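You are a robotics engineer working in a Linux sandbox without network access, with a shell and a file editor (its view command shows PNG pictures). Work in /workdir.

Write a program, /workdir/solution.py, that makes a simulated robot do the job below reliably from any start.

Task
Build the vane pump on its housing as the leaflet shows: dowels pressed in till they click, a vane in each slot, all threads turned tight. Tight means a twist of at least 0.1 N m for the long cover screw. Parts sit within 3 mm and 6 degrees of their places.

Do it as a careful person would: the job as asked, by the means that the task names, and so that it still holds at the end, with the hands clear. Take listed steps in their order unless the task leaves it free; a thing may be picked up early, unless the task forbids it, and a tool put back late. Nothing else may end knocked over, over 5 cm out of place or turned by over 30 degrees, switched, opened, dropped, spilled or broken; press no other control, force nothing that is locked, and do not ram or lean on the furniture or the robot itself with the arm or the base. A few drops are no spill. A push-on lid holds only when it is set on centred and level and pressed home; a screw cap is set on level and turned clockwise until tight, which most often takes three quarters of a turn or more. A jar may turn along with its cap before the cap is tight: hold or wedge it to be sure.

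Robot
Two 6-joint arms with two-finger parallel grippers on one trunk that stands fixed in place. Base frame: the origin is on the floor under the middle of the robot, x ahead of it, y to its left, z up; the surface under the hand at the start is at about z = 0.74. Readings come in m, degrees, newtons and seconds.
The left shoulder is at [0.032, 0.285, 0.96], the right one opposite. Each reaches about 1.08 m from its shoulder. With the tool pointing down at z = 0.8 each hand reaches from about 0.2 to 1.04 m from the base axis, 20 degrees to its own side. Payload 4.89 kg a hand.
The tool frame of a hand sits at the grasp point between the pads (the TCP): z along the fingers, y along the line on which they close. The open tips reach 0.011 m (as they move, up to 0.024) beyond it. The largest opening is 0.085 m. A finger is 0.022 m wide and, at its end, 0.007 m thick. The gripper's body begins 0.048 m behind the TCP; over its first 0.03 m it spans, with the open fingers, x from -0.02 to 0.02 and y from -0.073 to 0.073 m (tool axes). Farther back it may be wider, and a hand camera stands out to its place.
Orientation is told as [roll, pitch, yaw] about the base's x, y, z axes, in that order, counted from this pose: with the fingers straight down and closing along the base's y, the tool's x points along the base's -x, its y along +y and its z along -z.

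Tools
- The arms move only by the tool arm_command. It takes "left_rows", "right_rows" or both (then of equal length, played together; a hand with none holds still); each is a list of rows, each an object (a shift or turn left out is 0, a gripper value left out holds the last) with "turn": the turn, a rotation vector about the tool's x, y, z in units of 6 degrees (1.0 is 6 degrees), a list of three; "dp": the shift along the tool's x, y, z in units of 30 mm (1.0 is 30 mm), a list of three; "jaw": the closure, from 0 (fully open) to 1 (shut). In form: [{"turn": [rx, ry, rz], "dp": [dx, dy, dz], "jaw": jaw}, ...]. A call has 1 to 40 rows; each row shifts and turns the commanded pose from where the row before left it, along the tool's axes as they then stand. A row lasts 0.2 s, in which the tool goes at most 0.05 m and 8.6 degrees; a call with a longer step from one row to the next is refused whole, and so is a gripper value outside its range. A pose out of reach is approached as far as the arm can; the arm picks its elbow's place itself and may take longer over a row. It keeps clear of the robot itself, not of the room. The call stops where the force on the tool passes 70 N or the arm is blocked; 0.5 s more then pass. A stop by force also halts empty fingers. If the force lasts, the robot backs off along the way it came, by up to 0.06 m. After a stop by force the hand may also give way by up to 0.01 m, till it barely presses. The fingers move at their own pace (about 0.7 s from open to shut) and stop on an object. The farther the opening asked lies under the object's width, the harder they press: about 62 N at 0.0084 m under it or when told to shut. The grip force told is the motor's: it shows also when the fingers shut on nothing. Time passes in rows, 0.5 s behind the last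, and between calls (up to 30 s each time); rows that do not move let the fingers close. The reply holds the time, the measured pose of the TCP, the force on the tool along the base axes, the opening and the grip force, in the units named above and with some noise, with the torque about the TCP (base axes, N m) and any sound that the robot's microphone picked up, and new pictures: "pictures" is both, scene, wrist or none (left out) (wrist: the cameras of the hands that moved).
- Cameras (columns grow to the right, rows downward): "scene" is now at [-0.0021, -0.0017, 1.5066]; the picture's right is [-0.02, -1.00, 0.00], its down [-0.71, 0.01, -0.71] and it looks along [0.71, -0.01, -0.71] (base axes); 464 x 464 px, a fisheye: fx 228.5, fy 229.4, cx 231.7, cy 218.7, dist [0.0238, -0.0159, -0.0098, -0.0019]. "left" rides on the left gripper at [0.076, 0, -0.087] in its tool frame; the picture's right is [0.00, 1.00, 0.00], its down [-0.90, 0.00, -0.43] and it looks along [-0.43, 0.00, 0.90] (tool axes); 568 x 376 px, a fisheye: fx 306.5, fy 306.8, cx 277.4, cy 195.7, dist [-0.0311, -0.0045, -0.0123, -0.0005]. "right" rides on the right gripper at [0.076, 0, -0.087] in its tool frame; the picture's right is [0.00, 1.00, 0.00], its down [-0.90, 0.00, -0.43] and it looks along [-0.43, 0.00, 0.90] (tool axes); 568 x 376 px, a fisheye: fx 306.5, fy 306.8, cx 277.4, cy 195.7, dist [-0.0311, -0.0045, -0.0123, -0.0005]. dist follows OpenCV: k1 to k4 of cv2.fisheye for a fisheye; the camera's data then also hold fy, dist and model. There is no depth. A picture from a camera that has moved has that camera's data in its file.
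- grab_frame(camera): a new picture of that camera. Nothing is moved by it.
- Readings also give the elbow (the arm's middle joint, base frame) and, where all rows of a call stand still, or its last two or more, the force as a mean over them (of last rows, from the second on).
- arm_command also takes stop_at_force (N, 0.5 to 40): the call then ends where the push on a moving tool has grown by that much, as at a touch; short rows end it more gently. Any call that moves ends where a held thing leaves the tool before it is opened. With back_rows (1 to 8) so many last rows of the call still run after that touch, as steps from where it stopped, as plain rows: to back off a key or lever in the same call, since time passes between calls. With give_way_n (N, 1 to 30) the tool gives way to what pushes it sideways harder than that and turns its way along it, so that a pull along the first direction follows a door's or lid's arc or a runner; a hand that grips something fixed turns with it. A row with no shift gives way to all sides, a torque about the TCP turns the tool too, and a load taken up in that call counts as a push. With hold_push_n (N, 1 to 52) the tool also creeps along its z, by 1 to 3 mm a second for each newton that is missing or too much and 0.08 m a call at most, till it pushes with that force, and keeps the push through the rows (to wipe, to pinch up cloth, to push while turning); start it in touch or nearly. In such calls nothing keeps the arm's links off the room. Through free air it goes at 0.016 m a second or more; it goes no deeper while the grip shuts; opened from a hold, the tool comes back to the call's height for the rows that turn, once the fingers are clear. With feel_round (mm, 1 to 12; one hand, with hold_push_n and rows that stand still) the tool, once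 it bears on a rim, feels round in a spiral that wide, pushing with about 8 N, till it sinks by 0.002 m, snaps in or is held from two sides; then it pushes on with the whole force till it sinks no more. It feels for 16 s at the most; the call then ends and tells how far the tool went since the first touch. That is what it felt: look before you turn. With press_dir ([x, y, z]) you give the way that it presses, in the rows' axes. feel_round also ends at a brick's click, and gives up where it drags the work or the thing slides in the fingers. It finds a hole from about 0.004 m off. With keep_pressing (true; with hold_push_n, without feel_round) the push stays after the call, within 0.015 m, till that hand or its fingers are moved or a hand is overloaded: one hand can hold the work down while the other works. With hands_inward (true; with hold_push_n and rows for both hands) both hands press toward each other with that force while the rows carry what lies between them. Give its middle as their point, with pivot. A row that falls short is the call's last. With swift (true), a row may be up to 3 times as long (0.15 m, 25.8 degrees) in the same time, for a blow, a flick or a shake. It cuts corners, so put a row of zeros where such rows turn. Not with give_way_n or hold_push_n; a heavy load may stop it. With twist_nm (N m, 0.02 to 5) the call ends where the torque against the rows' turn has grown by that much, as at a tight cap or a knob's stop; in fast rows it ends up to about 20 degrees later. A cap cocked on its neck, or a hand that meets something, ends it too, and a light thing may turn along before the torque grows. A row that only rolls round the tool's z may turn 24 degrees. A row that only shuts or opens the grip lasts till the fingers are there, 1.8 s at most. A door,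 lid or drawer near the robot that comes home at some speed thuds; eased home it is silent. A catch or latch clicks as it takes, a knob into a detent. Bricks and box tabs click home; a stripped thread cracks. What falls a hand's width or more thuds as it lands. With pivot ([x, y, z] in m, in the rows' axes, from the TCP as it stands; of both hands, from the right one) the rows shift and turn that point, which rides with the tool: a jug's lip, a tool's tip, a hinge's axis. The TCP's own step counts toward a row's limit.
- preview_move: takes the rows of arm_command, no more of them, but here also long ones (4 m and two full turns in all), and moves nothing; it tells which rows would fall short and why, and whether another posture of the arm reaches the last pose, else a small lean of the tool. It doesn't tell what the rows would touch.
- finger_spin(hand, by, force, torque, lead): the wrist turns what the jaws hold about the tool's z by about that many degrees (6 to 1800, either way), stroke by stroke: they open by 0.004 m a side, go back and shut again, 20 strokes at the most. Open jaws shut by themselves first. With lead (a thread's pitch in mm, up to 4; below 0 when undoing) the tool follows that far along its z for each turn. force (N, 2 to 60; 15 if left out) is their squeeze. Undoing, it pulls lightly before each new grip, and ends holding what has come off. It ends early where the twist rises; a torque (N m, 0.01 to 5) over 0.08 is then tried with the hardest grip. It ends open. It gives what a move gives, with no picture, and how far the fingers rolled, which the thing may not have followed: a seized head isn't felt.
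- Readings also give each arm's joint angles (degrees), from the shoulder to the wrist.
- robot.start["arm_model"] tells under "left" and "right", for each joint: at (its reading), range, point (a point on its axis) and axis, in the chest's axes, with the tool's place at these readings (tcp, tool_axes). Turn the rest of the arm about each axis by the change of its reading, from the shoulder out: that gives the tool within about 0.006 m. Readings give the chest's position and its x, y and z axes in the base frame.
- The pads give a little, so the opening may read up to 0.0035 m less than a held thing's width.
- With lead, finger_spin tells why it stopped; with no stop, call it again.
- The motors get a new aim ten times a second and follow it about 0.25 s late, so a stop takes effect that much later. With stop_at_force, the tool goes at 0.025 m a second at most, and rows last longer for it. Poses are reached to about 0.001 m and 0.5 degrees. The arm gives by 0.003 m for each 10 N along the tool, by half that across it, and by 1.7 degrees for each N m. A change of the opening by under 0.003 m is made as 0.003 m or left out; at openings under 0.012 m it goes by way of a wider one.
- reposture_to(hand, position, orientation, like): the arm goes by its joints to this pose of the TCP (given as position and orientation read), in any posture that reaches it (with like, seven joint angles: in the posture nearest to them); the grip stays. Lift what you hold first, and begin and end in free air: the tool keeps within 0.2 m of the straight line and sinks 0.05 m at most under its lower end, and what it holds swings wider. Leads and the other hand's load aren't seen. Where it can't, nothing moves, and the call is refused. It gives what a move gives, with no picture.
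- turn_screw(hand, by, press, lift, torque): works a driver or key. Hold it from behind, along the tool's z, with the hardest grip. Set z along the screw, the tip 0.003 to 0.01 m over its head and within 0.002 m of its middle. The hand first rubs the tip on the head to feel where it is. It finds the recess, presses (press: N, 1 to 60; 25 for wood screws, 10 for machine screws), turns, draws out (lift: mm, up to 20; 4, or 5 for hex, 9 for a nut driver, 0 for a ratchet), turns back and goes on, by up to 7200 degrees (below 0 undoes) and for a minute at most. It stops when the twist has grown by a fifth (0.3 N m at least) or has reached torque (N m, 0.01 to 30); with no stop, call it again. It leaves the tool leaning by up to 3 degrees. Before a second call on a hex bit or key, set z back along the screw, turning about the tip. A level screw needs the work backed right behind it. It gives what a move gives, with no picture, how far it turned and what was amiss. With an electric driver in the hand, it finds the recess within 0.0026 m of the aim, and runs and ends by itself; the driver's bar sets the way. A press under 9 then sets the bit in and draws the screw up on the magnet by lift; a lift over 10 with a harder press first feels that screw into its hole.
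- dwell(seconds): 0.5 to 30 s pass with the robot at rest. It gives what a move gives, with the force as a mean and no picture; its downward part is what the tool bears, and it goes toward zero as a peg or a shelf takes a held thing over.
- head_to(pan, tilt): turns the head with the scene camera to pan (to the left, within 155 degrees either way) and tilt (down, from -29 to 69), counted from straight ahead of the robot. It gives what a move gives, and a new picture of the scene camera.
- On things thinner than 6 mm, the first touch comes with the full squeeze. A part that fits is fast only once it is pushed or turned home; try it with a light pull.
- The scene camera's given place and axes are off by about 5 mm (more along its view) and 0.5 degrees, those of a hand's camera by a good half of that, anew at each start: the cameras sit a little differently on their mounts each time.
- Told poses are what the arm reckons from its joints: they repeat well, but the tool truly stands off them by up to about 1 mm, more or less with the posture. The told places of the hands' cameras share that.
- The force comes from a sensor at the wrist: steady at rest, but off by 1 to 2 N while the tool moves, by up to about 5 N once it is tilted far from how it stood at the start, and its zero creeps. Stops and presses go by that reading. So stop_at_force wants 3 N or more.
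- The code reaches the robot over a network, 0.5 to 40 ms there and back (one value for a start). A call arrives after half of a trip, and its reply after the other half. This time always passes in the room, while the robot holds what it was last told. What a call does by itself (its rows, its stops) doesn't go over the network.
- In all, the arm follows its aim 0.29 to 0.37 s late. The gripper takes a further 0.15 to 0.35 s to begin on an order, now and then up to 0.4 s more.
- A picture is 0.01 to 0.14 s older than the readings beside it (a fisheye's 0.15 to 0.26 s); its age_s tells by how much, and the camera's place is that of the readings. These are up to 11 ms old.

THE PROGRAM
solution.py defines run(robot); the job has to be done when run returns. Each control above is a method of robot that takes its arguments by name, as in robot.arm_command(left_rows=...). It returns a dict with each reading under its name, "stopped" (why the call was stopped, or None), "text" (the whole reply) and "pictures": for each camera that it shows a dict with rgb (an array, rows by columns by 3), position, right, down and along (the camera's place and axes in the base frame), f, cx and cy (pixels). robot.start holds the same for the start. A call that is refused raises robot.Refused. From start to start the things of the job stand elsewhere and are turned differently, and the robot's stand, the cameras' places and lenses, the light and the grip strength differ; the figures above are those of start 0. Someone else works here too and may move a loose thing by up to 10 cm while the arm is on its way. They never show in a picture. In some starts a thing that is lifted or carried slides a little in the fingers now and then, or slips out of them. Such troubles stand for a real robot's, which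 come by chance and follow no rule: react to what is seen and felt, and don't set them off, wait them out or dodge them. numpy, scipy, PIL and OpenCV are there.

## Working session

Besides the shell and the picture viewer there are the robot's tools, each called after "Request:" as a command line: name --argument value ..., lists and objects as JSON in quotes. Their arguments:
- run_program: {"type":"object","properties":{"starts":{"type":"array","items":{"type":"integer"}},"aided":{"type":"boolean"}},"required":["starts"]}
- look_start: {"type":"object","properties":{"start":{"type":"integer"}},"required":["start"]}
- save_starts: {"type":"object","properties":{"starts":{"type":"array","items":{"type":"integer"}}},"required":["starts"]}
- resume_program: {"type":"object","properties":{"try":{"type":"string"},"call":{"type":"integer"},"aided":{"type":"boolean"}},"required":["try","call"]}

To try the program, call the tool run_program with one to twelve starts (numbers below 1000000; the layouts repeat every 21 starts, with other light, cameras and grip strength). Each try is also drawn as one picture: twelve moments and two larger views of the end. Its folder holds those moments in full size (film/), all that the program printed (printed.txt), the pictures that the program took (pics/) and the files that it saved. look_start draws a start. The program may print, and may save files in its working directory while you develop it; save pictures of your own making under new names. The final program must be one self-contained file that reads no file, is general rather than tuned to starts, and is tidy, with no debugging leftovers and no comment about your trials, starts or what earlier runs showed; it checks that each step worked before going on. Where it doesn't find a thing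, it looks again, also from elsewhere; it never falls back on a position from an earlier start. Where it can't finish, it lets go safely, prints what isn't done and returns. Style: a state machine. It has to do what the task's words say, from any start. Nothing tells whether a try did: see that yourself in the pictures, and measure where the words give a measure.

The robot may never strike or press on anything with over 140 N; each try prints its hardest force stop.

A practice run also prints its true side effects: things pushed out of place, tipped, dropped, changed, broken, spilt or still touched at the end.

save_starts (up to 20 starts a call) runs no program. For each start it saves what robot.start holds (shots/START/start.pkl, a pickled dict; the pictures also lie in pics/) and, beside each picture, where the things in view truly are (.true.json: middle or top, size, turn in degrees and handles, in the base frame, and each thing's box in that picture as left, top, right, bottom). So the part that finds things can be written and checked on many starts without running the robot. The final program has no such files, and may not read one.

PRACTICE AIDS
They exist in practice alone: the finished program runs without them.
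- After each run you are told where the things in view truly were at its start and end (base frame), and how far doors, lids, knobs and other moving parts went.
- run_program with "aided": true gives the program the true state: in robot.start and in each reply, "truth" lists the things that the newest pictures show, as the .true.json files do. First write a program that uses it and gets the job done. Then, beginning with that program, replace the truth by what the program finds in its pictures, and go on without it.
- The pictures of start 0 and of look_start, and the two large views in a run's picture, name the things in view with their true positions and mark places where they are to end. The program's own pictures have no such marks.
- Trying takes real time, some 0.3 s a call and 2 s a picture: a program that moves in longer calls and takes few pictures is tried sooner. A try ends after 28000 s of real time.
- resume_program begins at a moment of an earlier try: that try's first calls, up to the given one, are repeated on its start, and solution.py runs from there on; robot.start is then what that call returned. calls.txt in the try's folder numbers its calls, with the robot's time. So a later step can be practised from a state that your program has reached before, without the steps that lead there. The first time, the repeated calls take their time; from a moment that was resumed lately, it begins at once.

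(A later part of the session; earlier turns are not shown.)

```bash
cd /workdir; ls src dev tools; wc -l src/*.py; cat build.py; cat tools/ed.py tools/st.sh
```

```text
dev:
base.py
hooks.py
p.py
x0.py
x1.py
x2.py
x3.py
x4.py
x5.py
x6.py
x7.py

src:
a_geometry.py
b_shapes.py
c_vision.py
d_hand.py
e_bench.py
f_finding.py
g_handling.py
h_job.py

tools:
ba1.py
ba2.py
cam.py
cands.pkl
dbg.py
ed.py
edge.py
kin.py
lib.py
lies.py
mont.py
o2.py
st.sh
t1.py
t10.py
t11.py
t12.py
t13.py
t14.py
t15.py
t2.py
t20.py
t21.py
t22.py
t23.py
t24.py
t25.py
t3.py
t4.py
t5.py
t6.py
t7.py
t8.py
t9.py
truth.py
  131 src/a_geometry.py
  190 src/b_shapes.py
  224 src/c_vision.py
  223 src/d_hand.py
  161 src/e_bench.py
  112 src/f_finding.py
  399 src/g_handling.py
  478 src/h_job.py
 1918 total
#!/usr/bin/env python
"""build.py final | dev [snapshot.pkl [state]] [+extra.py]"""
import sys,glob,re,base64,zlib,os
src=''.join(open(f).read() for f in sorted(glob.glob('/workdir/src/[a-y]_*.py')))
args=[a for a in sys.argv[1:] if a[0] not in '+-']
if args[0]=='final':
    src=''.join(l for l in src.splitlines(True) if not l.rstrip().endswith('# dev'))
else:
    src+=open('/workdir/dev/hooks.py').read()
    src+='VERBOSE=%r\n'%('-q' not in sys.argv)
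    if len(args)>1:
        m=re.search(r'snap_(\d+)_(\w+)\.pkl',args[1])
        src+='RESUME=(%d,%r,%r)\n'%(int(m[1]),args[2] if len(args)>2 else m[2],base64.b64encode(zlib.compress(open(args[1],'rb').read())).decode())
        print('resume: try',os.path.basename(os.path.dirname(args[1])),'call',int(m[1]))
    else: src+='RESUME=None\n'
    for a in sys.argv[1:]:
        if a[0]=='+': src+=open(a[1:]).read()
compile(src,'solution.py','exec')
open('/workdir/solution.py','w').write(src)
def sub(path, old, new, count=1):
    path='/workdir/src/'+path if not path.startswith('/') else path
    import glob
    path=glob.glob(path+'*')[0] if not path.endswith('.py') else path
    s=open(path).read()
    assert s.count(old)>=1, ('missing',path,old[:70])
    assert count!=1 or s.count(old)==1, ('ambiguous',path,old[:70])
    open(path,'w').write(s.replace(old,new))
def between(path, a, b, new):
    import glob
    path=glob.glob('/workdir/src/'+path+'*')[0]
    s=open(path).read(); i=s.index(a); j=s.index(b,i+1) if b else len(s)
    open(path,'w').write(s[:i]+new+s[j:])
#!/bin/bash
# st.sh RUN : short status of every start of a run
for d in /workdir/runs/$1_start*; do echo "--- $(basename $d): $(grep '==' $d/log.txt | tail -1 | cut -c1-50) | $(tail -1 $d/printed.txt | cut -c1-150)"; grep -E '!!|\?\?|Error|\[arm_command\] [^N]' $d/log.txt | cut -c1-${W:-170} | head -${N:-8}; done
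```

```bash
cd /workdir; cat src/a_geometry.py src/b_shapes.py
```

```text
"""Builds the vane pump: finds the parts with the hand cameras, stacks them on the housing, tightens the screws.

Lengths are in mm and angles in degrees, in the robot's base frame. A pose is a 4 x 4 matrix. A part's own frame
has its origin in the middle of its underside and its x along its long side.
"""
import contextlib
import copy
import itertools
import re
from dataclasses import dataclass, field, replace

import cv2
import numpy as np
from scipy import fft
from scipy.optimize import least_squares, linear_sum_assignment
from scipy.spatial.transform import Rotation

TABLE = 740.0


class Setback(Exception):
    """A step did not work out; the job looks at the bench again and goes on from what it finds."""


# ---------------------------------------------------------------------------------------------------- geometry

def pose(x=0.0, y=0.0, z=0.0, yaw=0.0, pitch=0.0, roll=0.0):
    m = np.eye(4)
    m[:3, :3] = Rotation.from_euler("xyz", [roll, pitch, yaw], degrees=True).as_matrix()
    m[:3, 3] = x, y, z
    return m


DOWN = pose(pitch=180.0)  # the tool with its fingers straight down, closing along y


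def inverse(m):
    out = np.eye(4)
    out[:3, :3] = m[:3, :3].T
    out[:3, 3] = -m[:3, :3].T @ m[:3, 3]
    return out


def carry(m, points):
    return np.asarray(points, float) @ m[:3, :3].T + m[:3, 3]


def shifted(m, shift):
    out = m.copy()
    out[:3, 3] += shift
    return out


def raised(m, height):
    return shifted(m, (0.0, 0.0, height))


def nudged(m, step):
    """The pose after a shift and a turn (six numbers) along its own axes."""
    change = np.eye(4)
    change[:3, :3] = Rotation.from_rotvec(step[3:], degrees=True).as_matrix()
    change[:3, 3] = step[:3]
    return m @ change


def step_between(a, b):
    """The shift and turn, along a's axes, that lead from a to b."""
    change = inverse(a) @ b
    return np.concatenate([change[:3, 3], Rotation.from_matrix(change[:3, :3]).as_rotvec(degrees=True)])


def wrapped(angle, period=360.0):
    return (angle + period / 2) % period - period / 2


def yaw_of(m):
    return float(np.degrees(np.arctan2(m[1, 0], m[0, 0])))


def lean_of(m):
    return float(np.degrees(np.arccos(min(abs(m[2, 2]), 1.0))))


def apart(a, b):
    """How far two poses lie from each other, seen from above."""
    return float(np.hypot(*(a[:2, 3] - b[:2, 3])))


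def size(vector):
    return float(np.linalg.norm(vector))


@dataclass
class Box:
    frame: np.ndarray
    half: np.ndarray

    @staticmethod
    def spanning(xs, ys, zs):
        ends = np.sort(np.array([xs, ys, zs], float))
        return Box(pose(*ends.mean(1)), (ends[:, 1] - ends[:, 0]) / 2)

    def at(self, m):
        return Box(m @ self.frame, self.half)

    def grown(self, margin):
        return Box(self.frame, self.half + margin)

    def hides(self, eye, points, margin=0.0):
        """Which of the points the box hides from the eye."""
        to_box = inverse(self.frame)
        start = carry(to_box, eye)
        way = carry(to_box, points) - start
        way[np.abs(way) < 1e-9] = 1e-9
        half = self.half + margin
        a, b = (-half - start) / way, (half - start) / way
        enter, leave = np.minimum(a, b).max(-1), np.maximum(a, b).min(-1)
        return (enter < leave) & (leave > 0) & (enter < 1)

    def distance(self, points):
        """From the box's surface; below zero inside it."""
        q = np.abs(carry(inverse(self.frame), points)) - self.half
        return np.linalg.norm(np.maximum(q, 0), axis=-1) + np.minimum(q.max(-1), 0)

    def lattice(self, spacing):
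        axes = [np.linspace(-h, h, int(np.ceil(2 * h / spacing)) + 1) for h in self.half]
        return carry(self.frame, np.stack(np.meshgrid(*axes), -1).reshape(-1, 3))


def block(length, width, bottom, top, x=0.0, y=0.0):
    return Box.spanning((x - length / 2, x + length / 2), (y - width / 2, y + width / 2), (bottom, top))


# ------------------------------------------------------------------------------------------- shapes of the things
# An edge is a list of rows (x, y, z, tx, ty, tz): points with the edge's direction there.

def arc(x, y, z, radius, first=0.0, last=360.0, radius_y=None, spacing=2.5):
    radius_y = radius_y or radius
    count = max(int(np.radians(last - first) * radius / spacing), int((last - first) / 26), 2)
    a = np.radians(first + (last - first) * (np.arange(count) + 0.5) / count)
    along = np.stack([-radius * np.sin(a), radius_y * np.cos(a), 0 * a], 1)
    points = np.stack([x + radius * np.cos(a), y + radius_y * np.sin(a), z + 0 * a], 1)
    return np.hstack([points, along / np.linalg.norm(along, axis=1, keepdims=True)])


def line(a, b, spacing=3.0):
    a, b = np.array(a, float), np.array(b, float)
    count = max(int(size(b - a) / spacing), 2)
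    points = a + (b - a) * ((np.arange(count) + 0.5) / count)[:, None]
    return np.hstack([points, np.tile((b - a) / size(b - a), (count, 1))])


def edges_at(m, edges):
    return np.hstack([carry(m, edges[:, :3]), edges[:, 3:] @ m[:3, :3].T])


def all_round(edges, times):
    return np.vstack([edges_at(pose(yaw=360 * i / times), edges) for i in range(times)])


def outline(length, width, z, corner, spacing=3.0):
    a, b = length / 2, width / 2
    half = [line((a, corner - b, z), (a, b - corner, z), spacing), line((a - corner, b, z), (corner - a, b, z), spacing)]
    if corner > 3:
        half += [arc(a - corner, b - corner, z, corner, 0, 90), arc(corner - a, b - corner, z, corner, 90, 180)]
    return all_round(np.vstack(half), 2)


DOWEL_HOLES = ((34.0, -16.0), (-34.0, 16.0))
SCREW_HOLES = ((37.0, 4.0), (-37.0, -4.0))


def face(z, dowel_radius, screw_radius, length=91.6, width=57.6):
    """What all the stacked parts have in common: the outline and the four holes."""
    return np.vstack([outline(length, width, z, 15.0)] + [arc(x, y, z, dowel_radius) for x, y in DOWEL_HOLES]
                     + [arc(x, y, z, screw_radius) for x, y in SCREW_HOLES])


def ports(z):
    return all_round(np.vstack([arc(0, 0, z, 17.0, 28, 62), arc(0, 0, z, 22.0, 28, 62)]), 4)


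def rotor_face(z):
    sides = [line((9.0, y, z), (20.0, y, z), 1.5) for y in (-2.85, 2.85)]
    return all_round(np.vstack(sides + [arc(0, 0, z, 20.8, 11, 49, spacing=2.0)]), 6)


def cuboid(length, width, top, bottom):
    uprights = [line((x, y, bottom), (x, y, top), 1.5)
                for x in (-length / 2, length / 2) for y in (-width / 2, width / 2)]
    return np.vstack(uprights + [outline(length, width, bottom, 0.3, 1.0)])


@dataclass
class Rod:
    """A cylinder on the z axis of `frame`. Its outline depends on where it is seen from."""
    radius: float
    bottom: float
    top: float
    foot: bool = False  # whether its lower rim stands out
    crown: bool = False  # whether its upper rim does
    frame: np.ndarray = field(default_factory=pose)

    def outline(self, eye):
        x, y, z = carry(inverse(self.frame), eye)
        toward = np.degrees(np.arctan2(y, x))
        spread = np.degrees(np.arccos(min(self.radius / (np.hypot(x, y) + 1e-9), 1.0)))
        side = line((self.radius, 0, self.bottom), (self.radius, 0, self.top), 2.0)
        edges = [edges_at(pose(yaw=toward + turn), side) for turn in (-spread, spread)]
        for shown, height, facing in ((self.foot, self.bottom, z < self.bottom), (self.crown, self.top, z > self.top)):
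            if shown:
                half = 180 if facing else 80
                edges.append(arc(0, 0, height, self.radius, toward - half, toward + half, spacing=max(1.2, self.radius / 7)))
        return edges_at(self.frame, np.vstack(edges))


@dataclass(eq=False)
class Shape:
    name: str
    face: np.ndarray  # the edges in the plane by which it is searched for
    solids: list  # boxes that hold all of it
    period: float = 180.0  # it looks the same after this turn; 0 if it is round
    more: list = field(default_factory=list)  # edges in other planes
    rods: list = field(default_factory=list)
    cores: list = field(default_factory=list)  # boxes inside it that hide some of its own edges

    def __post_init__(self):
        self.edges = np.vstack([self.face] + self.more)
        self.radius = float(np.hypot(self.edges[:, 0], self.edges[:, 1]).max())
        self.height = max(box.lattice(50.0)[:, 2].max() for box in self.solids)
        self.upright, self.lie, self.tilt = self, np.eye(4), 0.0

    def seen_from(self, eye):
        return np.vstack([self.edges] + [rod.outline(eye) for rod in self.rods])


class Toppled(Shape):
    """A shape that has fallen over by `tilt`, its middle that `high`. Its frame lies on the ground under the middle,
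    with x the way it fell; `lie` is the upright shape's pose in that frame."""

    def __init__(self, upright, tilt, high, rods=(), spin=0.0, period=360.0):
        lie = pose(z=high, pitch=tilt) @ pose(z=-upright.height / 2, yaw=spin)
        cores = [core for rod in rods for core in round_core(rod.radius, rod.bottom + 0.3, rod.top)] or upright.cores
        self.lines = [] if rods else [edges_at(lie, upright.edges)]
        self.rods = [replace(rod, frame=lie) for rod in rods]
        cores, above = [core.at(lie) for core in cores], np.array([0.1, 0.1, 2000.0])
        face = self.seen_from(above)
        face = face[(np.abs(face[:, 5]) < 0.85) & ~np.any([core.hides(above, face[:, :3]) for core in cores], 0)]
        step = min(high / 2, 6.0)
        face[:, 2], face[:, 5] = high + step * np.round((face[:, 2] - high) / step), 0.0
        face[:, 3:] /= np.linalg.norm(face[:, 3:], axis=1, keepdims=True)
        super().__init__(f"toppled {upright.name}", face, [box.at(lie) for box in upright.solids], period, [], self.rods, cores)
        self.upright, self.lie, self.tilt = upright, lie, tilt

    def seen_from(self, eye):
        return np.vstack(self.lines + [rod.outline(eye) for rod in self.rods])


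def turned_alike(shape, m):
    """All the poses in which the shape looks the same."""
    return [m @ pose(yaw=yaw) for yaw in np.arange(0, 360, shape.period or 15.0)]


def rounded_core(bottom, top):
    return [block(91, 36, bottom, top - 0.3), block(83, 49, bottom, top - 0.3), block(70, 57, bottom, top - 0.3)]


def round_solid(radius, bottom, top):
    return [block(2 * radius, 1.16 * radius, bottom, top).at(pose(yaw=yaw)) for yaw in (0, 60, 120)]


def round_core(radius, bottom, top):
    return [block(1.8 * radius, 0.8 * radius, bottom, top - 0.3).at(pose(yaw=yaw)) for yaw in (0, 45, 90, 135)]


FLANGE = [outline(124, 80, 7, 8.0, 4.0)] + [arc(x, y, 7, 3.15) for x in (-54, 54) for y in (-32, 32)]
HOUSING = Shape("housing", np.vstack([face(34, 3.15, 2.95, 92, 58), ports(34), arc(0, 0, 34, 12.25)]),
                [block(124, 80, 0, 7), block(92, 58, 0, 34), block(131, 26, 7, 33)], more=FLANGE,
                cores=rounded_core(7, 34) + [block(131, 24, 8, 31)])
PLATE = Shape("port plate", np.vstack([face(8, 4.3, 3.4), ports(8), arc(0, 0, 8, 6.45)]), [block(92, 58, 0, 8)])
RING = Shape("cam ring", np.vstack([face(20, 4.3, 3.4), arc(0, 0, 20, 26.1, radius_y=21.65)]), [block(92, 58, 0, 20)])
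COVER = Shape("cover", face(10, 4.3, 3.4), [block(92, 58, 0, 10), block(30, 30, 0, 24)],
              more=[arc(0, 0, 24, 14.0)], cores=round_core(14, 10, 24))
ROTOR = Shape("rotor", rotor_face(38.7), [block(42, 42, 19, 38.7)] + round_solid(6, 0, 51), period=60.0,
              more=[arc(0, 0, 51, 4.83)], cores=round_core(6, 38.7, 50))
SEAL = Shape("lip seal", np.vstack([arc(0, 0, 8, r, spacing=2.0) for r in (7.0, 10.3)]), [block(24, 24, 0, 8)], period=0.0)
DOWEL = Shape("dowel", arc(0, 0, 46, 2.7, spacing=1.0), round_solid(4, 0, 46), period=0.0,
              rods=[Rod(4.0, 10.0, 44.7, foot=True), Rod(3.0, 0.5, 5.0, foot=True)])
VANE = Shape("vane", outline(12, 5, 20, 0.3, 1.0), [block(12, 5, 0, 20)], more=[cuboid(12, 5, 20, 0)],
             cores=[block(11.6, 4.6, 0.2, 19.8)])
SCREW = Shape("screw", arc(0, 0, 48, 5.25, spacing=1.0), [block(11, 11, 45, 49), block(6, 6, 0, 49)], period=0.0,
              rods=[Rod(2.7, 0.5, 42.0, foot=True)], cores=round_core(4.5, 45, 47.5))
DOWEL_RACK = Shape("dowel rack", outline(124, 48, 23, 4.0), [block(124, 48, 0, 23)])
VANE_RACK = Shape("vane rack", outline(116, 72, 12, 4.0), [block(116, 72, 0, 12)])
SCREW_RACK = Shape("screw rack", outline(73, 28.5, 32, 4.5), [block(73, 29, 0, 32)])
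STAND = Shape("driver's stand", np.vstack([outline(105, 70, 70, 1.0), arc(0, 0, 70, 5.0)]), [block(105, 70, 0, 70)],
              more=[outline(105, 70, 0, 1.0, 6.0)], cores=[block(104, 69, 0.5, 69.5)])
CROSS = [line((1.5, y, 220), (5.25, y, 220), 1.0) for y in (-1.4, 1.4)] + [line((5.25, -1.4, 220), (5.25, 1.4, 220), 1.4)]
LABEL = ([line((-20.6, y, 127), (-20.6, y, 189), 4.0) for y in (-13, 13)]
         + [line((-20.6, -13, z), (-20.6, 13, z)) for z in (125.5, 190.5)])
DRIVER = Shape("driver", all_round(np.vstack(CROSS), 4),
               [block(42, 42, 86, 220), block(16, 60, 94, 110), block(16, 16, 64, 86), block(6, 6, 0, 64)], period=360.0,
               more=LABEL, rods=[Rod(3.0, 8.0, 40.0)], cores=[block(40, 40, 116, 217)])

ROTOR_RODS = (Rod(6.0, 0.6, 19.0, foot=True), Rod(20.8, 19.0, 38.7, True, True), Rod(6.0, 38.7, 50.4, crown=True))
SEAL_RODS = (Rod(12.0, 0.0, 8.0, True, True),)
ROTOR_TIPPED = Toppled(ROTOR, 51.0, 20.2, ROTOR_RODS)
ROTOR_ON_RIM = Toppled(ROTOR, 90.0, 20.7, ROTOR_RODS)
ROTOR_OVER = Toppled(ROTOR, 141.4, 23.3, ROTOR_RODS)
SEAL_ON_RIM = Toppled(SEAL, 90.0, 12.0, SEAL_RODS)
SEAL_OVER = Toppled(SEAL, 180.0, 4.0, SEAL_RODS, period=0.0)
DOWEL_LYING = Toppled(DOWEL, 90.0, 4.0, (Rod(3.0, 0.4, 10.0, foot=True), Rod(4.0, 10.0, 45.4, crown=True)))
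SCREW_LYING = Toppled(SCREW, 86.8, 4.1, (Rod(2.7, 0.3, 45.0, foot=True), Rod(5.25, 45.0, 48.5, True, True)))
VANE_FLAT = Toppled(VANE, 90.0, 2.5, spin=90.0, period=180.0)
VANE_ON_EDGE = Toppled(VANE, 90.0, 6.0, period=180.0)
TOPPLED = (ROTOR_TIPPED, ROTOR_ON_RIM, ROTOR_OVER, SEAL_ON_RIM, SEAL_OVER, DOWEL_LYING, SCREW_LYING, VANE_FLAT, VANE_ON_EDGE)


def lies_of(shape):
    """All the ways in which that kind of thing can rest, the more upright first."""
    return [shape.upright] + [other for other in TOPPLED if other.upright is shape.upright]
```

```bash
cd /workdir; cat src/c_vision.py src/d_hand.py
```

```text
# ------------------------------------------------------------------------------------------------------ vision

def told_place(picture):
    u, _, vt = np.linalg.svd(np.array([picture["right"], picture["down"], picture["along"]], float).T)
    m = pose(*1000 * np.asarray(picture["position"]))
    m[:3, :3] = u @ vt
    return m


class View:
    """One picture of a hand camera. `mount` corrects the camera's told place; `screens` are boxes in its way."""

    def __init__(self, picture, told, mount, screens):
        self.rgb = picture["rgb"].astype(np.float32)
        self.told = told
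        self.focal = np.array([picture["f"], picture["fy"]])
        self.centre = np.array([picture["cx"], picture["cy"]])
        self.dist = picture["dist"]
        self.mount = mount
        self.screens = screens

    @property
    def frame(self):
        return nudged(self.told, self.mount)

    def screened(self, boxes):
        view = copy.copy(self)
        view.screens = self.screens + boxes
        return view

    def pixels(self, points, frame=None):
        q = carry(inverse(self.frame if frame is None else frame), points)
        off_axis = np.hypot(q[..., 0], q[..., 1]) + 1e-9
        t = np.minimum(np.arctan2(off_axis, q[..., 2]), 1.3)
        k, t2 = self.dist, t * t
        bent = t * (1 + t2 * (k[0] + t2 * (k[1] + t2 * (k[2] + t2 * k[3]))))
        return q[..., :2] * (bent / off_axis)[..., None] * self.focal + self.centre

    def sees(self, points, boxes=(), border=6):
        uv = self.pixels(points)
        height, width = self.rgb.shape[:2]
        seen = (uv > border).all(-1) & (uv[..., 0] < width - border) & (uv[..., 1] < height - border)
        seen &= np.linalg.norm((uv - self.centre) / self.focal, axis=-1) < 0.93
        eye = self.frame[:3, 3]
        for box in itertools.chain(self.screens, boxes):
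            seen &= ~box.hides(eye, points)
        return seen

    def colours(self, uv):
        table = uv.astype(np.float32).reshape(len(uv), -1, 2)
        colours = cv2.remap(self.rgb, table, None, cv2.INTER_CUBIC, borderMode=cv2.BORDER_REPLICATE)
        return colours.reshape(*uv.shape[:-1], 3).clip(0)

    def plan(self, grid):
        """The picture laid onto a grid of points, and which of them it shows."""
        coarse = self.sees(grid[::3, ::3]).astype(np.uint8)
        seen = cv2.resize(cv2.erode(coarse, np.ones((3, 3))), grid.shape[1::-1], interpolation=cv2.INTER_NEAREST)
        return self.colours(self.pixels(grid)), seen > 0

    def trace(self, edges, reach):
        """Looks across each edge point for the strongest step of colour: its pixel, the normal, found or not."""
        uv = self.pixels(edges[:, :3])
        along = self.pixels(edges[:, :3] + 0.1 * edges[:, 3:]) - uv
        along /= np.linalg.norm(along, axis=1, keepdims=True) + 1e-9
        normal = np.stack([-along[:, 1], along[:, 0]], 1)
        offsets = np.arange(-reach - 1, reach + 1.01, 0.25)
        across = uv[:, None] + offsets[:, None] * normal[:, None]
        profile = sum(self.colours(across + side * along[:, None]) for side in (-0.7, 0.0, 0.7)) / 3
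        step = np.linalg.norm(profile[:, 6:] - profile[:, :-6], axis=2)
        offsets = offsets[3:-3]
        best = np.argmax(step[:, 1:-1] * (1 - 0.3 * (offsets[1:-1] / reach) ** 2), 1) + 1
        before, peak, after = (step[np.arange(len(best)), best + i] for i in (-1, 0, 1))
        found = (peak >= 0.98 * np.maximum(before, after)) & (peak > 18) & (best > 1) & (best < len(offsets) - 2)
        fine = np.clip(0.5 * (before - after) / np.minimum(before - 2 * peak + after, -1e-6), -1, 1)
        return uv + (offsets[best] + 0.25 * fine)[:, None] * normal, normal, found


@dataclass
class Match:
    pose: np.ndarray
    support: float  # the share of the edge points in view that the pictures confirm
    seen: float  # the share of the edge points that the best picture has in view


ON_TABLE = (30.0, 30.0, 0.3, 0.05, 0.05, 30.0)  # how far a fit may move a thing along and about its axes
MOUNT_PLAY = np.array([3.0, 3.0, 4.0, 0.4, 0.4, 0.4])


def fit(views, shape, guess, play=ON_TABLE, reaches=(5, 3, 2, 1.5), boxes=(), pivot=np.eye(4), calibrate=False):
    """Moves the shape about `pivot` till its edges lie on the pictures'; with `calibrate`, the camera's mount too."""
    mount = views[0].mount
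    spread = np.concatenate([play, MOUNT_PLAY] if calibrate else [play])
    unknown = np.concatenate([np.zeros(6), mount])[:len(spread)]
    start, back = guess @ pivot, inverse(pivot)

    def misses(x, traces):
        m = nudged(start, x[:6]) @ back
        return np.concatenate([
            ((view.pixels(carry(m, points), nudged(view.told, x[6:]) if calibrate else None) - uv) * normal).sum(1)
            for view, points, uv, normal in traces])

    def traced(reach):
        m = nudged(start, unknown[:6]) @ back
        cores = [core.at(m) for core in shape.cores] + list(boxes)
        traces, counts, shares = [], [], [0.0]
        for view in views:
            own = shape.seen_from(carry(inverse(m), view.frame[:3, 3]))
            edges = edges_at(m, own)
            seen = view.sees(edges[:, :3], cores)
            if seen.sum() >= 6:
                uv, normal, found = view.trace(edges[seen], reach)
                traces.append((view, own[seen][found, :3], uv[found], normal[found]))
                counts.append(seen.sum())
                shares.append(seen.mean())
        return traces if sum(len(uv) for _, _, uv, _ in traces) >= 6 else None, sum(counts), max(shares)

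    for reach in reaches:
        traces, _, seen = traced(reach)
        if not traces:
            return Match(guess, 0.0, seen)
        miss = misses(unknown, traces)
        slopes = np.stack([(misses(unknown + 0.01 * e, traces) - miss) / 0.01 for e in np.eye(len(spread))], 1)
        change = np.zeros(len(spread))
        for _ in range(6):
            weight = 1 / (1 + ((miss + slopes @ change) / (0.3 * reach)) ** 2) ** 2
            normal_matrix = slopes.T @ (slopes * weight[:, None]) + np.diag(spread ** -2.0)
            change = -np.linalg.solve(normal_matrix, slopes.T @ (weight * miss) + unknown / spread ** 2)
        unknown = unknown + change
        if calibrate:
            mount[:] = unknown[6:]
    traces, count, seen = traced(2.5)
    m = nudged(start, unknown[:6]) @ back
    if not shape.period:
        m = m @ pose(yaw=-step_between(guess, m)[5])
    return Match(m, (np.abs(misses(unknown, traces)) < 1.6).sum() / count if traces else 0.0, seen)


def plan_grid(xs, ys, z, cell):
    x, y = np.meshgrid(np.arange(*xs, cell), np.arange(*ys, cell), indexing="ij")
    return np.stack([x, y, np.full_like(x, z)], -1)


def edge_field(views, grid):
    """Per grid point, the direction of the edge that the views agree on, as a complex number of twice its angle."""
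    total, weights = 0.0, 1e-9
    for view in views:
        image, seen = view.plan(grid)
        gx, gy = (cv2.Scharr(image, cv2.CV_32F, *order) / 32 for order in ((0, 1), (1, 0)))
        doubled = (gx * gx - gy * gy).sum(-1) + 2j * (gx * gy).sum(-1)
        offset = view.frame[:3, 3] - grid
        weight = seen * (100 * offset[..., 2] / (offset ** 2).sum(-1)) ** 2
        total = total + weight * doubled / (np.abs(doubled) + 200)
        weights = weights + weight
    return (total / weights).astype(np.complex64)


def search(views, shape, xs, ys, base=TABLE, cell=1.5, count=4, possible=None):
    """The likeliest poses of a level shape whose middle lies in the given ranges, each with its score."""
    pad = shape.radius + 5
    level, planes = shape.edges[shape.edges[:, 5] == 0], []
    for z in np.unique(level[:, 2]):
        grid = plan_grid((xs[0] - pad, xs[1] + pad), (ys[0] - pad, ys[1] + pad), base + z, cell)
        padded = [fft.next_fast_len(n) for n in grid.shape[:2]]
        blur = np.exp(-2 * (0.6 * np.pi) ** 2 * np.add.outer(*(fft.fftfreq(n) ** 2 for n in padded)), dtype=np.float32)
        planes.append((level[level[:, 2] == z], blur * fft.fft2(edge_field(views, grid), padded)))
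    turns = max(int(np.radians(shape.period) * shape.radius / (2 * cell)), 1)
    best, best_yaw = np.full(padded, -1.0), np.zeros(padded)
    for yaw in np.arange(turns) * shape.period / turns:
        product = 0
        for edges, spectrum in planes:
            edges = edges_at(pose(yaw=yaw), edges)
            stencil = np.zeros(padded, np.complex64)
            np.add.at(stencil, tuple(np.round(edges[:, :2].T / cell).astype(int)), -(edges[:, 3] + 1j * edges[:, 4]) ** 2)
            product = product + spectrum * fft.fft2(stencil).conj()
        score = fft.ifft2(product).real / len(level)
        best_yaw[score > best] = yaw
        best = np.maximum(best, score)
    best = best[:grid.shape[0], :grid.shape[1]]
    best[(np.abs(grid[..., :2] - [np.mean(xs), np.mean(ys)]) > [np.ptp(xs) / 2, np.ptp(ys) / 2]).any(-1)] = -1
    if possible:
        best[~possible(grid * (1, 1, 0) + (0, 0, base))] = -1
    guesses = []
    while len(guesses) < count and best.max() > 0.1:
        at = np.unravel_index(best.argmax(), best.shape)
        guesses.append((float(best[at]), pose(*grid[at][:2], base, best_yaw[at])))
        best[np.linalg.norm(grid - grid[at], axis=-1) < 0.6 * shape.radius] = -1
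    return guesses


def around(m, within):
    return [m[i, 3] + np.array([-within, within]) for i in (0, 1)]


def search_near(views, shape, guess, within):
    """The likeliest pose that close to the guess, turned as little as its symmetry allows."""
    cell = max(min(size(view.frame[:3, 3] - guess[:3, 3]) for view in views) / 300, shape.radius / 50)
    found = search(views, shape, *around(guess, within), guess[2, 3], cell, 1)
    m = found[0][1] if found else guess
    return pose(*m[:3, 3], yaw_of(guess) + (wrapped(yaw_of(m) - yaw_of(guess), shape.period) if shape.period else 0))


def find_mount(views, shape, guess, boxes):
    """Sets the camera's mount so that all views agree on where the standing shape is, and tells where that is."""
    mount, sights = views[0].mount, []
    for view in views:
        match = fit([view], shape, search_near([view], shape, guess, 14.0), play=(5, 5, 6, 1, 1, 3), boxes=boxes)
        points = shape.edges[::6, :3]
        points = points[view.sees(carry(match.pose, points), boxes)]
        if match.support > 0.6:
            sights.append((view, points, view.pixels(carry(match.pose, points))))
    if len(sights) < 4:
        return Match(guess, 0.0, 0.0)

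    def misses(x):
        m = nudged(guess, x[:6])
        return np.concatenate([x / np.concatenate([ON_TABLE, MOUNT_PLAY])] + [
            (view.pixels(carry(m, points), nudged(view.told, x[6:])) - uv).ravel() for view, points, uv in sights])

    x = least_squares(misses, np.concatenate([np.zeros(6), mount]), loss="soft_l1").x
    mount[:] = x[6:]
    return fit(views, shape, pose(*nudged(guess, x[:6])[:2, 3], guess[2, 3], yaw_of(guess) + x[5]),
               play=(5, 5, 0.1, 0.2, 0.2, 5), reaches=(3, 2, 1.5), boxes=boxes, calibrate=True)


# ------------------------------------------------------------------------------------------- the hand and the arm

FULL_OPENING = 85.2
UPPER_ARM, FOREARM = 425.0, 392.0
LONGEST_STRETCH = 808.0  # from the shoulder to the wrist, with the elbow still a little bent


def tip_reach(opening):
    """How far the fingertips stand out beyond the TCP."""
    return -32.5 + float(np.sqrt(57.15 ** 2 - (opening / 2 - 6) ** 2))


def fingers(opening, margin=0.0):
    """The fingers and their links as boxes in the tool's frame."""
    h, tip, m = opening / 2, tip_reach(opening), margin
    parts = []
    for side in (-1, 1):
        parts += [Box.spanning((-11 - m, 11 + m), (side * (h - m), side * (h + 7 + m)), (tip - 38, tip + m)),
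                  Box.spanning((-7 - m, 7 + m), (side * h, side * (h + 14 + m)), (tip - 45, tip - 9 + m)),
                  Box.spanning((-19, 19), (side * (h - m), side * (h + 18)), (tip - 70, tip - 47 + m)),
                  Box.spanning((-10, 10), (side * h, side * (h + 35)), (tip - 70, tip - 44 + m)),
                  Box.spanning((-10, 10), (side * h * 0.6, side * min(h + 52, 73)), (-80, tip - 57))]
    return parts + [Box.spanning((-20, 20), (-40, 40), (-80, -50))]


def hand_balls(opening):
    """The hand as balls (x, y, z, radius) in the tool's frame."""
    h, tip = opening / 2, tip_reach(opening)
    balls = [(80, 0, -100, 30), (45, 0, -112, 26), (0, 0, -110, 44), (0, 0, -150, 44), (0, 0, -195, 44)]
    for side in (-1, 1):
        balls += [(x, side * (h + y), tip - z, 1.5) for x in (-11, -4, 4, 11) for y in (0.5, 7) for z in (0, 9, 22, 36)]
        balls += [(x, side * (h + 14), tip - z, 1.5) for x in (-7, 7) for z in (9, 22, 36)]
        balls += [(0, side * (h + 16), tip - 62, 23), (0, side * min(h + 36, 56), -72, 22), (0, side * 18, -78, 30)]
    return np.array(balls, float)


@dataclass
class Posture:
    """How an arm stands to bring its tool to a pose."""
    stretch: float
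    heading: float
    twist: float  # of the last joint
    balls: np.ndarray

    @staticmethod
    def of(side, tool):
        shoulder = np.array([60.0, 420.0 * side, 960.0])
        hand = tool[:3, 3] - 242 * tool[:3, 2]
        x, y, _ = hand - shoulder
        heading = np.arctan2(y, x) + side * np.arcsin(134 / max(np.hypot(x, y), 140))
        ahead, across = np.array([np.cos(heading), np.sin(heading), 0]), np.array([-np.sin(heading), np.cos(heading), 0])
        link = np.cross(tool[:3, 2], across)
        link /= size(link)
        wrist = hand - 100 * link
        outer = wrist + 127 * side * across
        along, up = (wrist - shoulder) @ ahead, wrist[2] - shoulder[2]
        stretch = float(np.hypot(along, up))
        lift = np.arctan2(up, along) + np.arccos(min((stretch ** 2 + UPPER_ARM ** 2 - FOREARM ** 2)
                                                     / (2 * stretch * UPPER_ARM), 1.0))
        elbow = shoulder + UPPER_ARM * (np.cos(lift) * ahead + (0, 0, np.sin(lift)))
        centres = np.vstack([np.linspace(hand, wrist, 4), np.linspace(wrist, outer, 4), np.linspace(outer, elbow, 10)])
        twist = np.degrees(np.arctan2(-tool[:3, 1] @ link, -tool[:3, 0] @ link))
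        return Posture(stretch, float(np.degrees(heading)), float(twist), np.c_[centres, np.full(len(centres), 50.0)])

    @property
    def possible(self):
        return self.stretch < LONGEST_STRETCH and abs(self.twist) < 165


def backed(tool, distance):
    return nudged(tool, (0.0, 0.0, -distance, 0.0, 0.0, 0.0))


class Arm:
    """One arm with its gripper and camera, moved by poses instead of rows."""

    def __init__(self, robot, hand):
        self.robot, self.hand = robot, hand
        self.side = 1 if hand == "left" else -1
        self.mount = np.zeros(6)  # how the camera sits off its told place
        self.level = 0.0  # how far the told heights lie over the true ones
        self.calibrated = False
        self.held = None
        self.clicks = 0
        self.read(robot.start)
        self.take_aim()
        self.camera = inverse(self.at) @ told_place(robot.start["pictures"][hand])

    def read(self, reply):
        roll, pitch, yaw = reply[f"{self.hand}_orientation"]
        x, y, z = 1000 * np.array(reply[f"{self.hand}_position"])
        self.at = pose(x, y, z - self.level, yaw, pitch, roll) @ DOWN
        self.opening = 1000 * reply[f"{self.hand}_opening"]
        self.force = np.array(reply[f"{self.hand}_contact_force"])
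        self.reply = reply

    def take_aim(self):
        """After a stop the arm aims about where it stands; the next landings tell more exactly where."""
        self.aim, self.landings = self.at, 1

    def posture(self, tool):
        return Posture.of(self.side, tool)

    def upright_at(self, m):
        """The tool's easiest pose over that one: pointing down, with the wrist not turned."""
        over = pose(*m[:2, 3], TABLE + 100)
        return over @ pose(yaw=self.posture(over @ DOWN).heading) @ DOWN

    def stretch_to(self, m):
        return self.posture(pose(*m[:2, 3], TABLE + 100) @ DOWN).stretch

    def between(self, a, b, stride=40.0, turn=7.0):
        """Poses along a straight way, turning the way that keeps the last joint off its stops."""
        tilts, yaws = [], []
        for m in (a, b):
            axis = np.cross((0, 0, -1), m[:3, 2])
            tilts.append(axis / (size(axis) + 1e-12) * np.degrees(np.arccos(np.clip(-m[2, 2], -1, 1))))
            upright = Rotation.from_rotvec(-tilts[-1], degrees=True).as_matrix() @ m[:3, :3] @ DOWN[:3, :3]
            heading = self.posture(m).heading
            yaws.append(heading + wrapped(yaw_of(upright) - heading))
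        count = int(max(size(b[:3, 3] - a[:3, 3]) / stride, np.hypot(size(tilts[1] - tilts[0]), yaws[1] - yaws[0]) / turn))
        way = []
        for t in np.linspace(0, 1, count + 2)[1:]:
            m = nudged(pose(*(a[:3, 3] + t * (b[:3, 3] - a[:3, 3]))), (0, 0, 0, *(tilts[0] + t * (tilts[1] - tilts[0]))))
            way.append(m @ pose(yaw=yaws[0] + t * (yaws[1] - yaws[0])) @ DOWN)
        return way

    def play(self, way, opening=None, **options):
        """Runs through the poses, a row for each. False if the robot stopped on the way."""
        rows = []
        for m in way:
            step = step_between(self.aim, m)
            rows.append({"dp": (step[:3] / 30).tolist(), "turn": (step[3:] / 6).tolist()})
            self.aim = m
        if opening is not None:
            rows[0]["jaw"] = float(np.clip(1 - opening / FULL_OPENING, 0, 1))
        for first in range(0, len(rows), 40):
            if not self.take_note(self.robot.arm_command(**{f"{self.hand}_rows": rows[first:first + 40]}, **options)):
                return False
        return True

    def take_note(self, reply):
        """Reads the reply to a move. False if the move was stopped."""
        self.read(reply)
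        self.clicks += len(re.findall(r"heard:.*(?:snap|click)", reply["text"]))
        if reply["stopped"]:
            self.take_aim()
        if self.held and (reply[f"{self.hand}_gripper_force"] < 3 or self.opening < 1):
            lost, self.held = self.held, None
            lost.pose = self.at @ inverse(lost.grip)
            lost.stray()
            raise Setback(f"the {lost.shape.name} has left the fingers")
        return not reply["stopped"]

    def move(self, *stops, opening=None, stride=40.0):
        """Goes through free air by way of the poses."""
        way = []
        for stop in stops:
            way += self.between(way[-1] if way else self.aim, stop, stride) + [stop]
        if not self.play(way + way[-1:] * 2, opening):  # the still rows let the arm come to rest before a picture
            raise Setback(f"the {self.hand} arm was stopped: {self.reply['stopped']}")
        self.landings = 1 if size(self.aim[:3, 3] - self.at[:3, 3]) > 1.5 else self.landings + 1
        self.aim = nudged(self.aim, step_between(self.aim, self.at) / self.landings)

    def settle(self, target, within=0.3, tries=6):
        """Lands on the pose anew till the fingertips, or the foot of what they hold, lie close to their place."""
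        tip = inverse(self.held.grip)[:3, 3] if self.held else (0, 0, 25)

        def miss():
            return size((carry(self.at, tip) - carry(target, tip))[:2])

        if size(step_between(self.aim, target)) > 0.3:
            self.move(raised(target, 4.0), target)
        for attempt in range(tries):
            if miss() < within * (1 + attempt / tries):
                break
            self.move(shifted(target, (2.5 * np.cos(2.4 * attempt), 2.5 * np.sin(2.4 * attempt), 4.0)), target)
        trace(f"   settle {attempt} miss {miss():.2f} {np.round(step_between(target, self.at), 2)}")  # dev

    def feel(self, shift, force=5.0, stride=3.0):
        """Shifts the tool till it touches something. False if it went all the way without."""
        start, landings, way = self.aim, self.landings, np.array(shift) / size(shift)
        if self.play(self.between(start, shifted(start, shift), stride), stop_at_force=force):
            return False
        self.aim, self.landings = shifted(start, way * ((self.at[:3, 3] - start[:3, 3]) @ way)), min(landings, 4)
        return True

    def press(self, force, rows=8, feel_round=None):
        """Pushes down with that force, giving way to the sides or feeling round for a hole, and eases off again."""
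        down = (-self.aim[2, :3]).tolist()
        options = {"feel_round": feel_round} if feel_round else {"give_way_n": 2}
        self.play([self.aim] * rows, hold_push_n=force, press_dir=down, **options)
        self.play([self.aim] * 8, hold_push_n=2, press_dir=down, give_way_n=1)
        self.take_aim()

    def push_to_click(self, most=56.0):
        """Pushes down with the fingertips till a click, or up to the force `most`, and lets up again. The arm bends
        sideways under the load, so each step first makes up for that."""
        start, tip, clicks = self.aim, (0, 0, tip_reach(self.opening)), self.clicks
        touched, unloaded = carry(self.at, tip), self.force
        for _ in range(16):
            step = 0.8 * (touched - carry(self.at, tip)) + 0.1 * (self.force - unloaded)
            step[2] = -3.2
            if not self.play([shifted(self.aim, step / 2)] + [shifted(self.aim, step)] * 3):
                break
            trace(f"      push {np.round(carry(self.at, tip) - touched, 1)} {self.force}")  # dev
            if self.clicks > clicks or self.force[2] > most:
                break
        self.move(raised(start, 3.0), stride=5.0)

    def grip(self, opening):
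        self.play([self.aim], opening)

    def correct_level(self, error):
        self.level += error
        self.aim = raised(self.aim, -error)
        self.read(self.reply)

    def look(self):
        picture = self.robot.grab_frame(camera=self.hand)["pictures"][self.hand]
        return View(picture, self.at @ self.camera, self.mount, [box.at(self.at) for box in fingers(self.opening, 1.5)])
```

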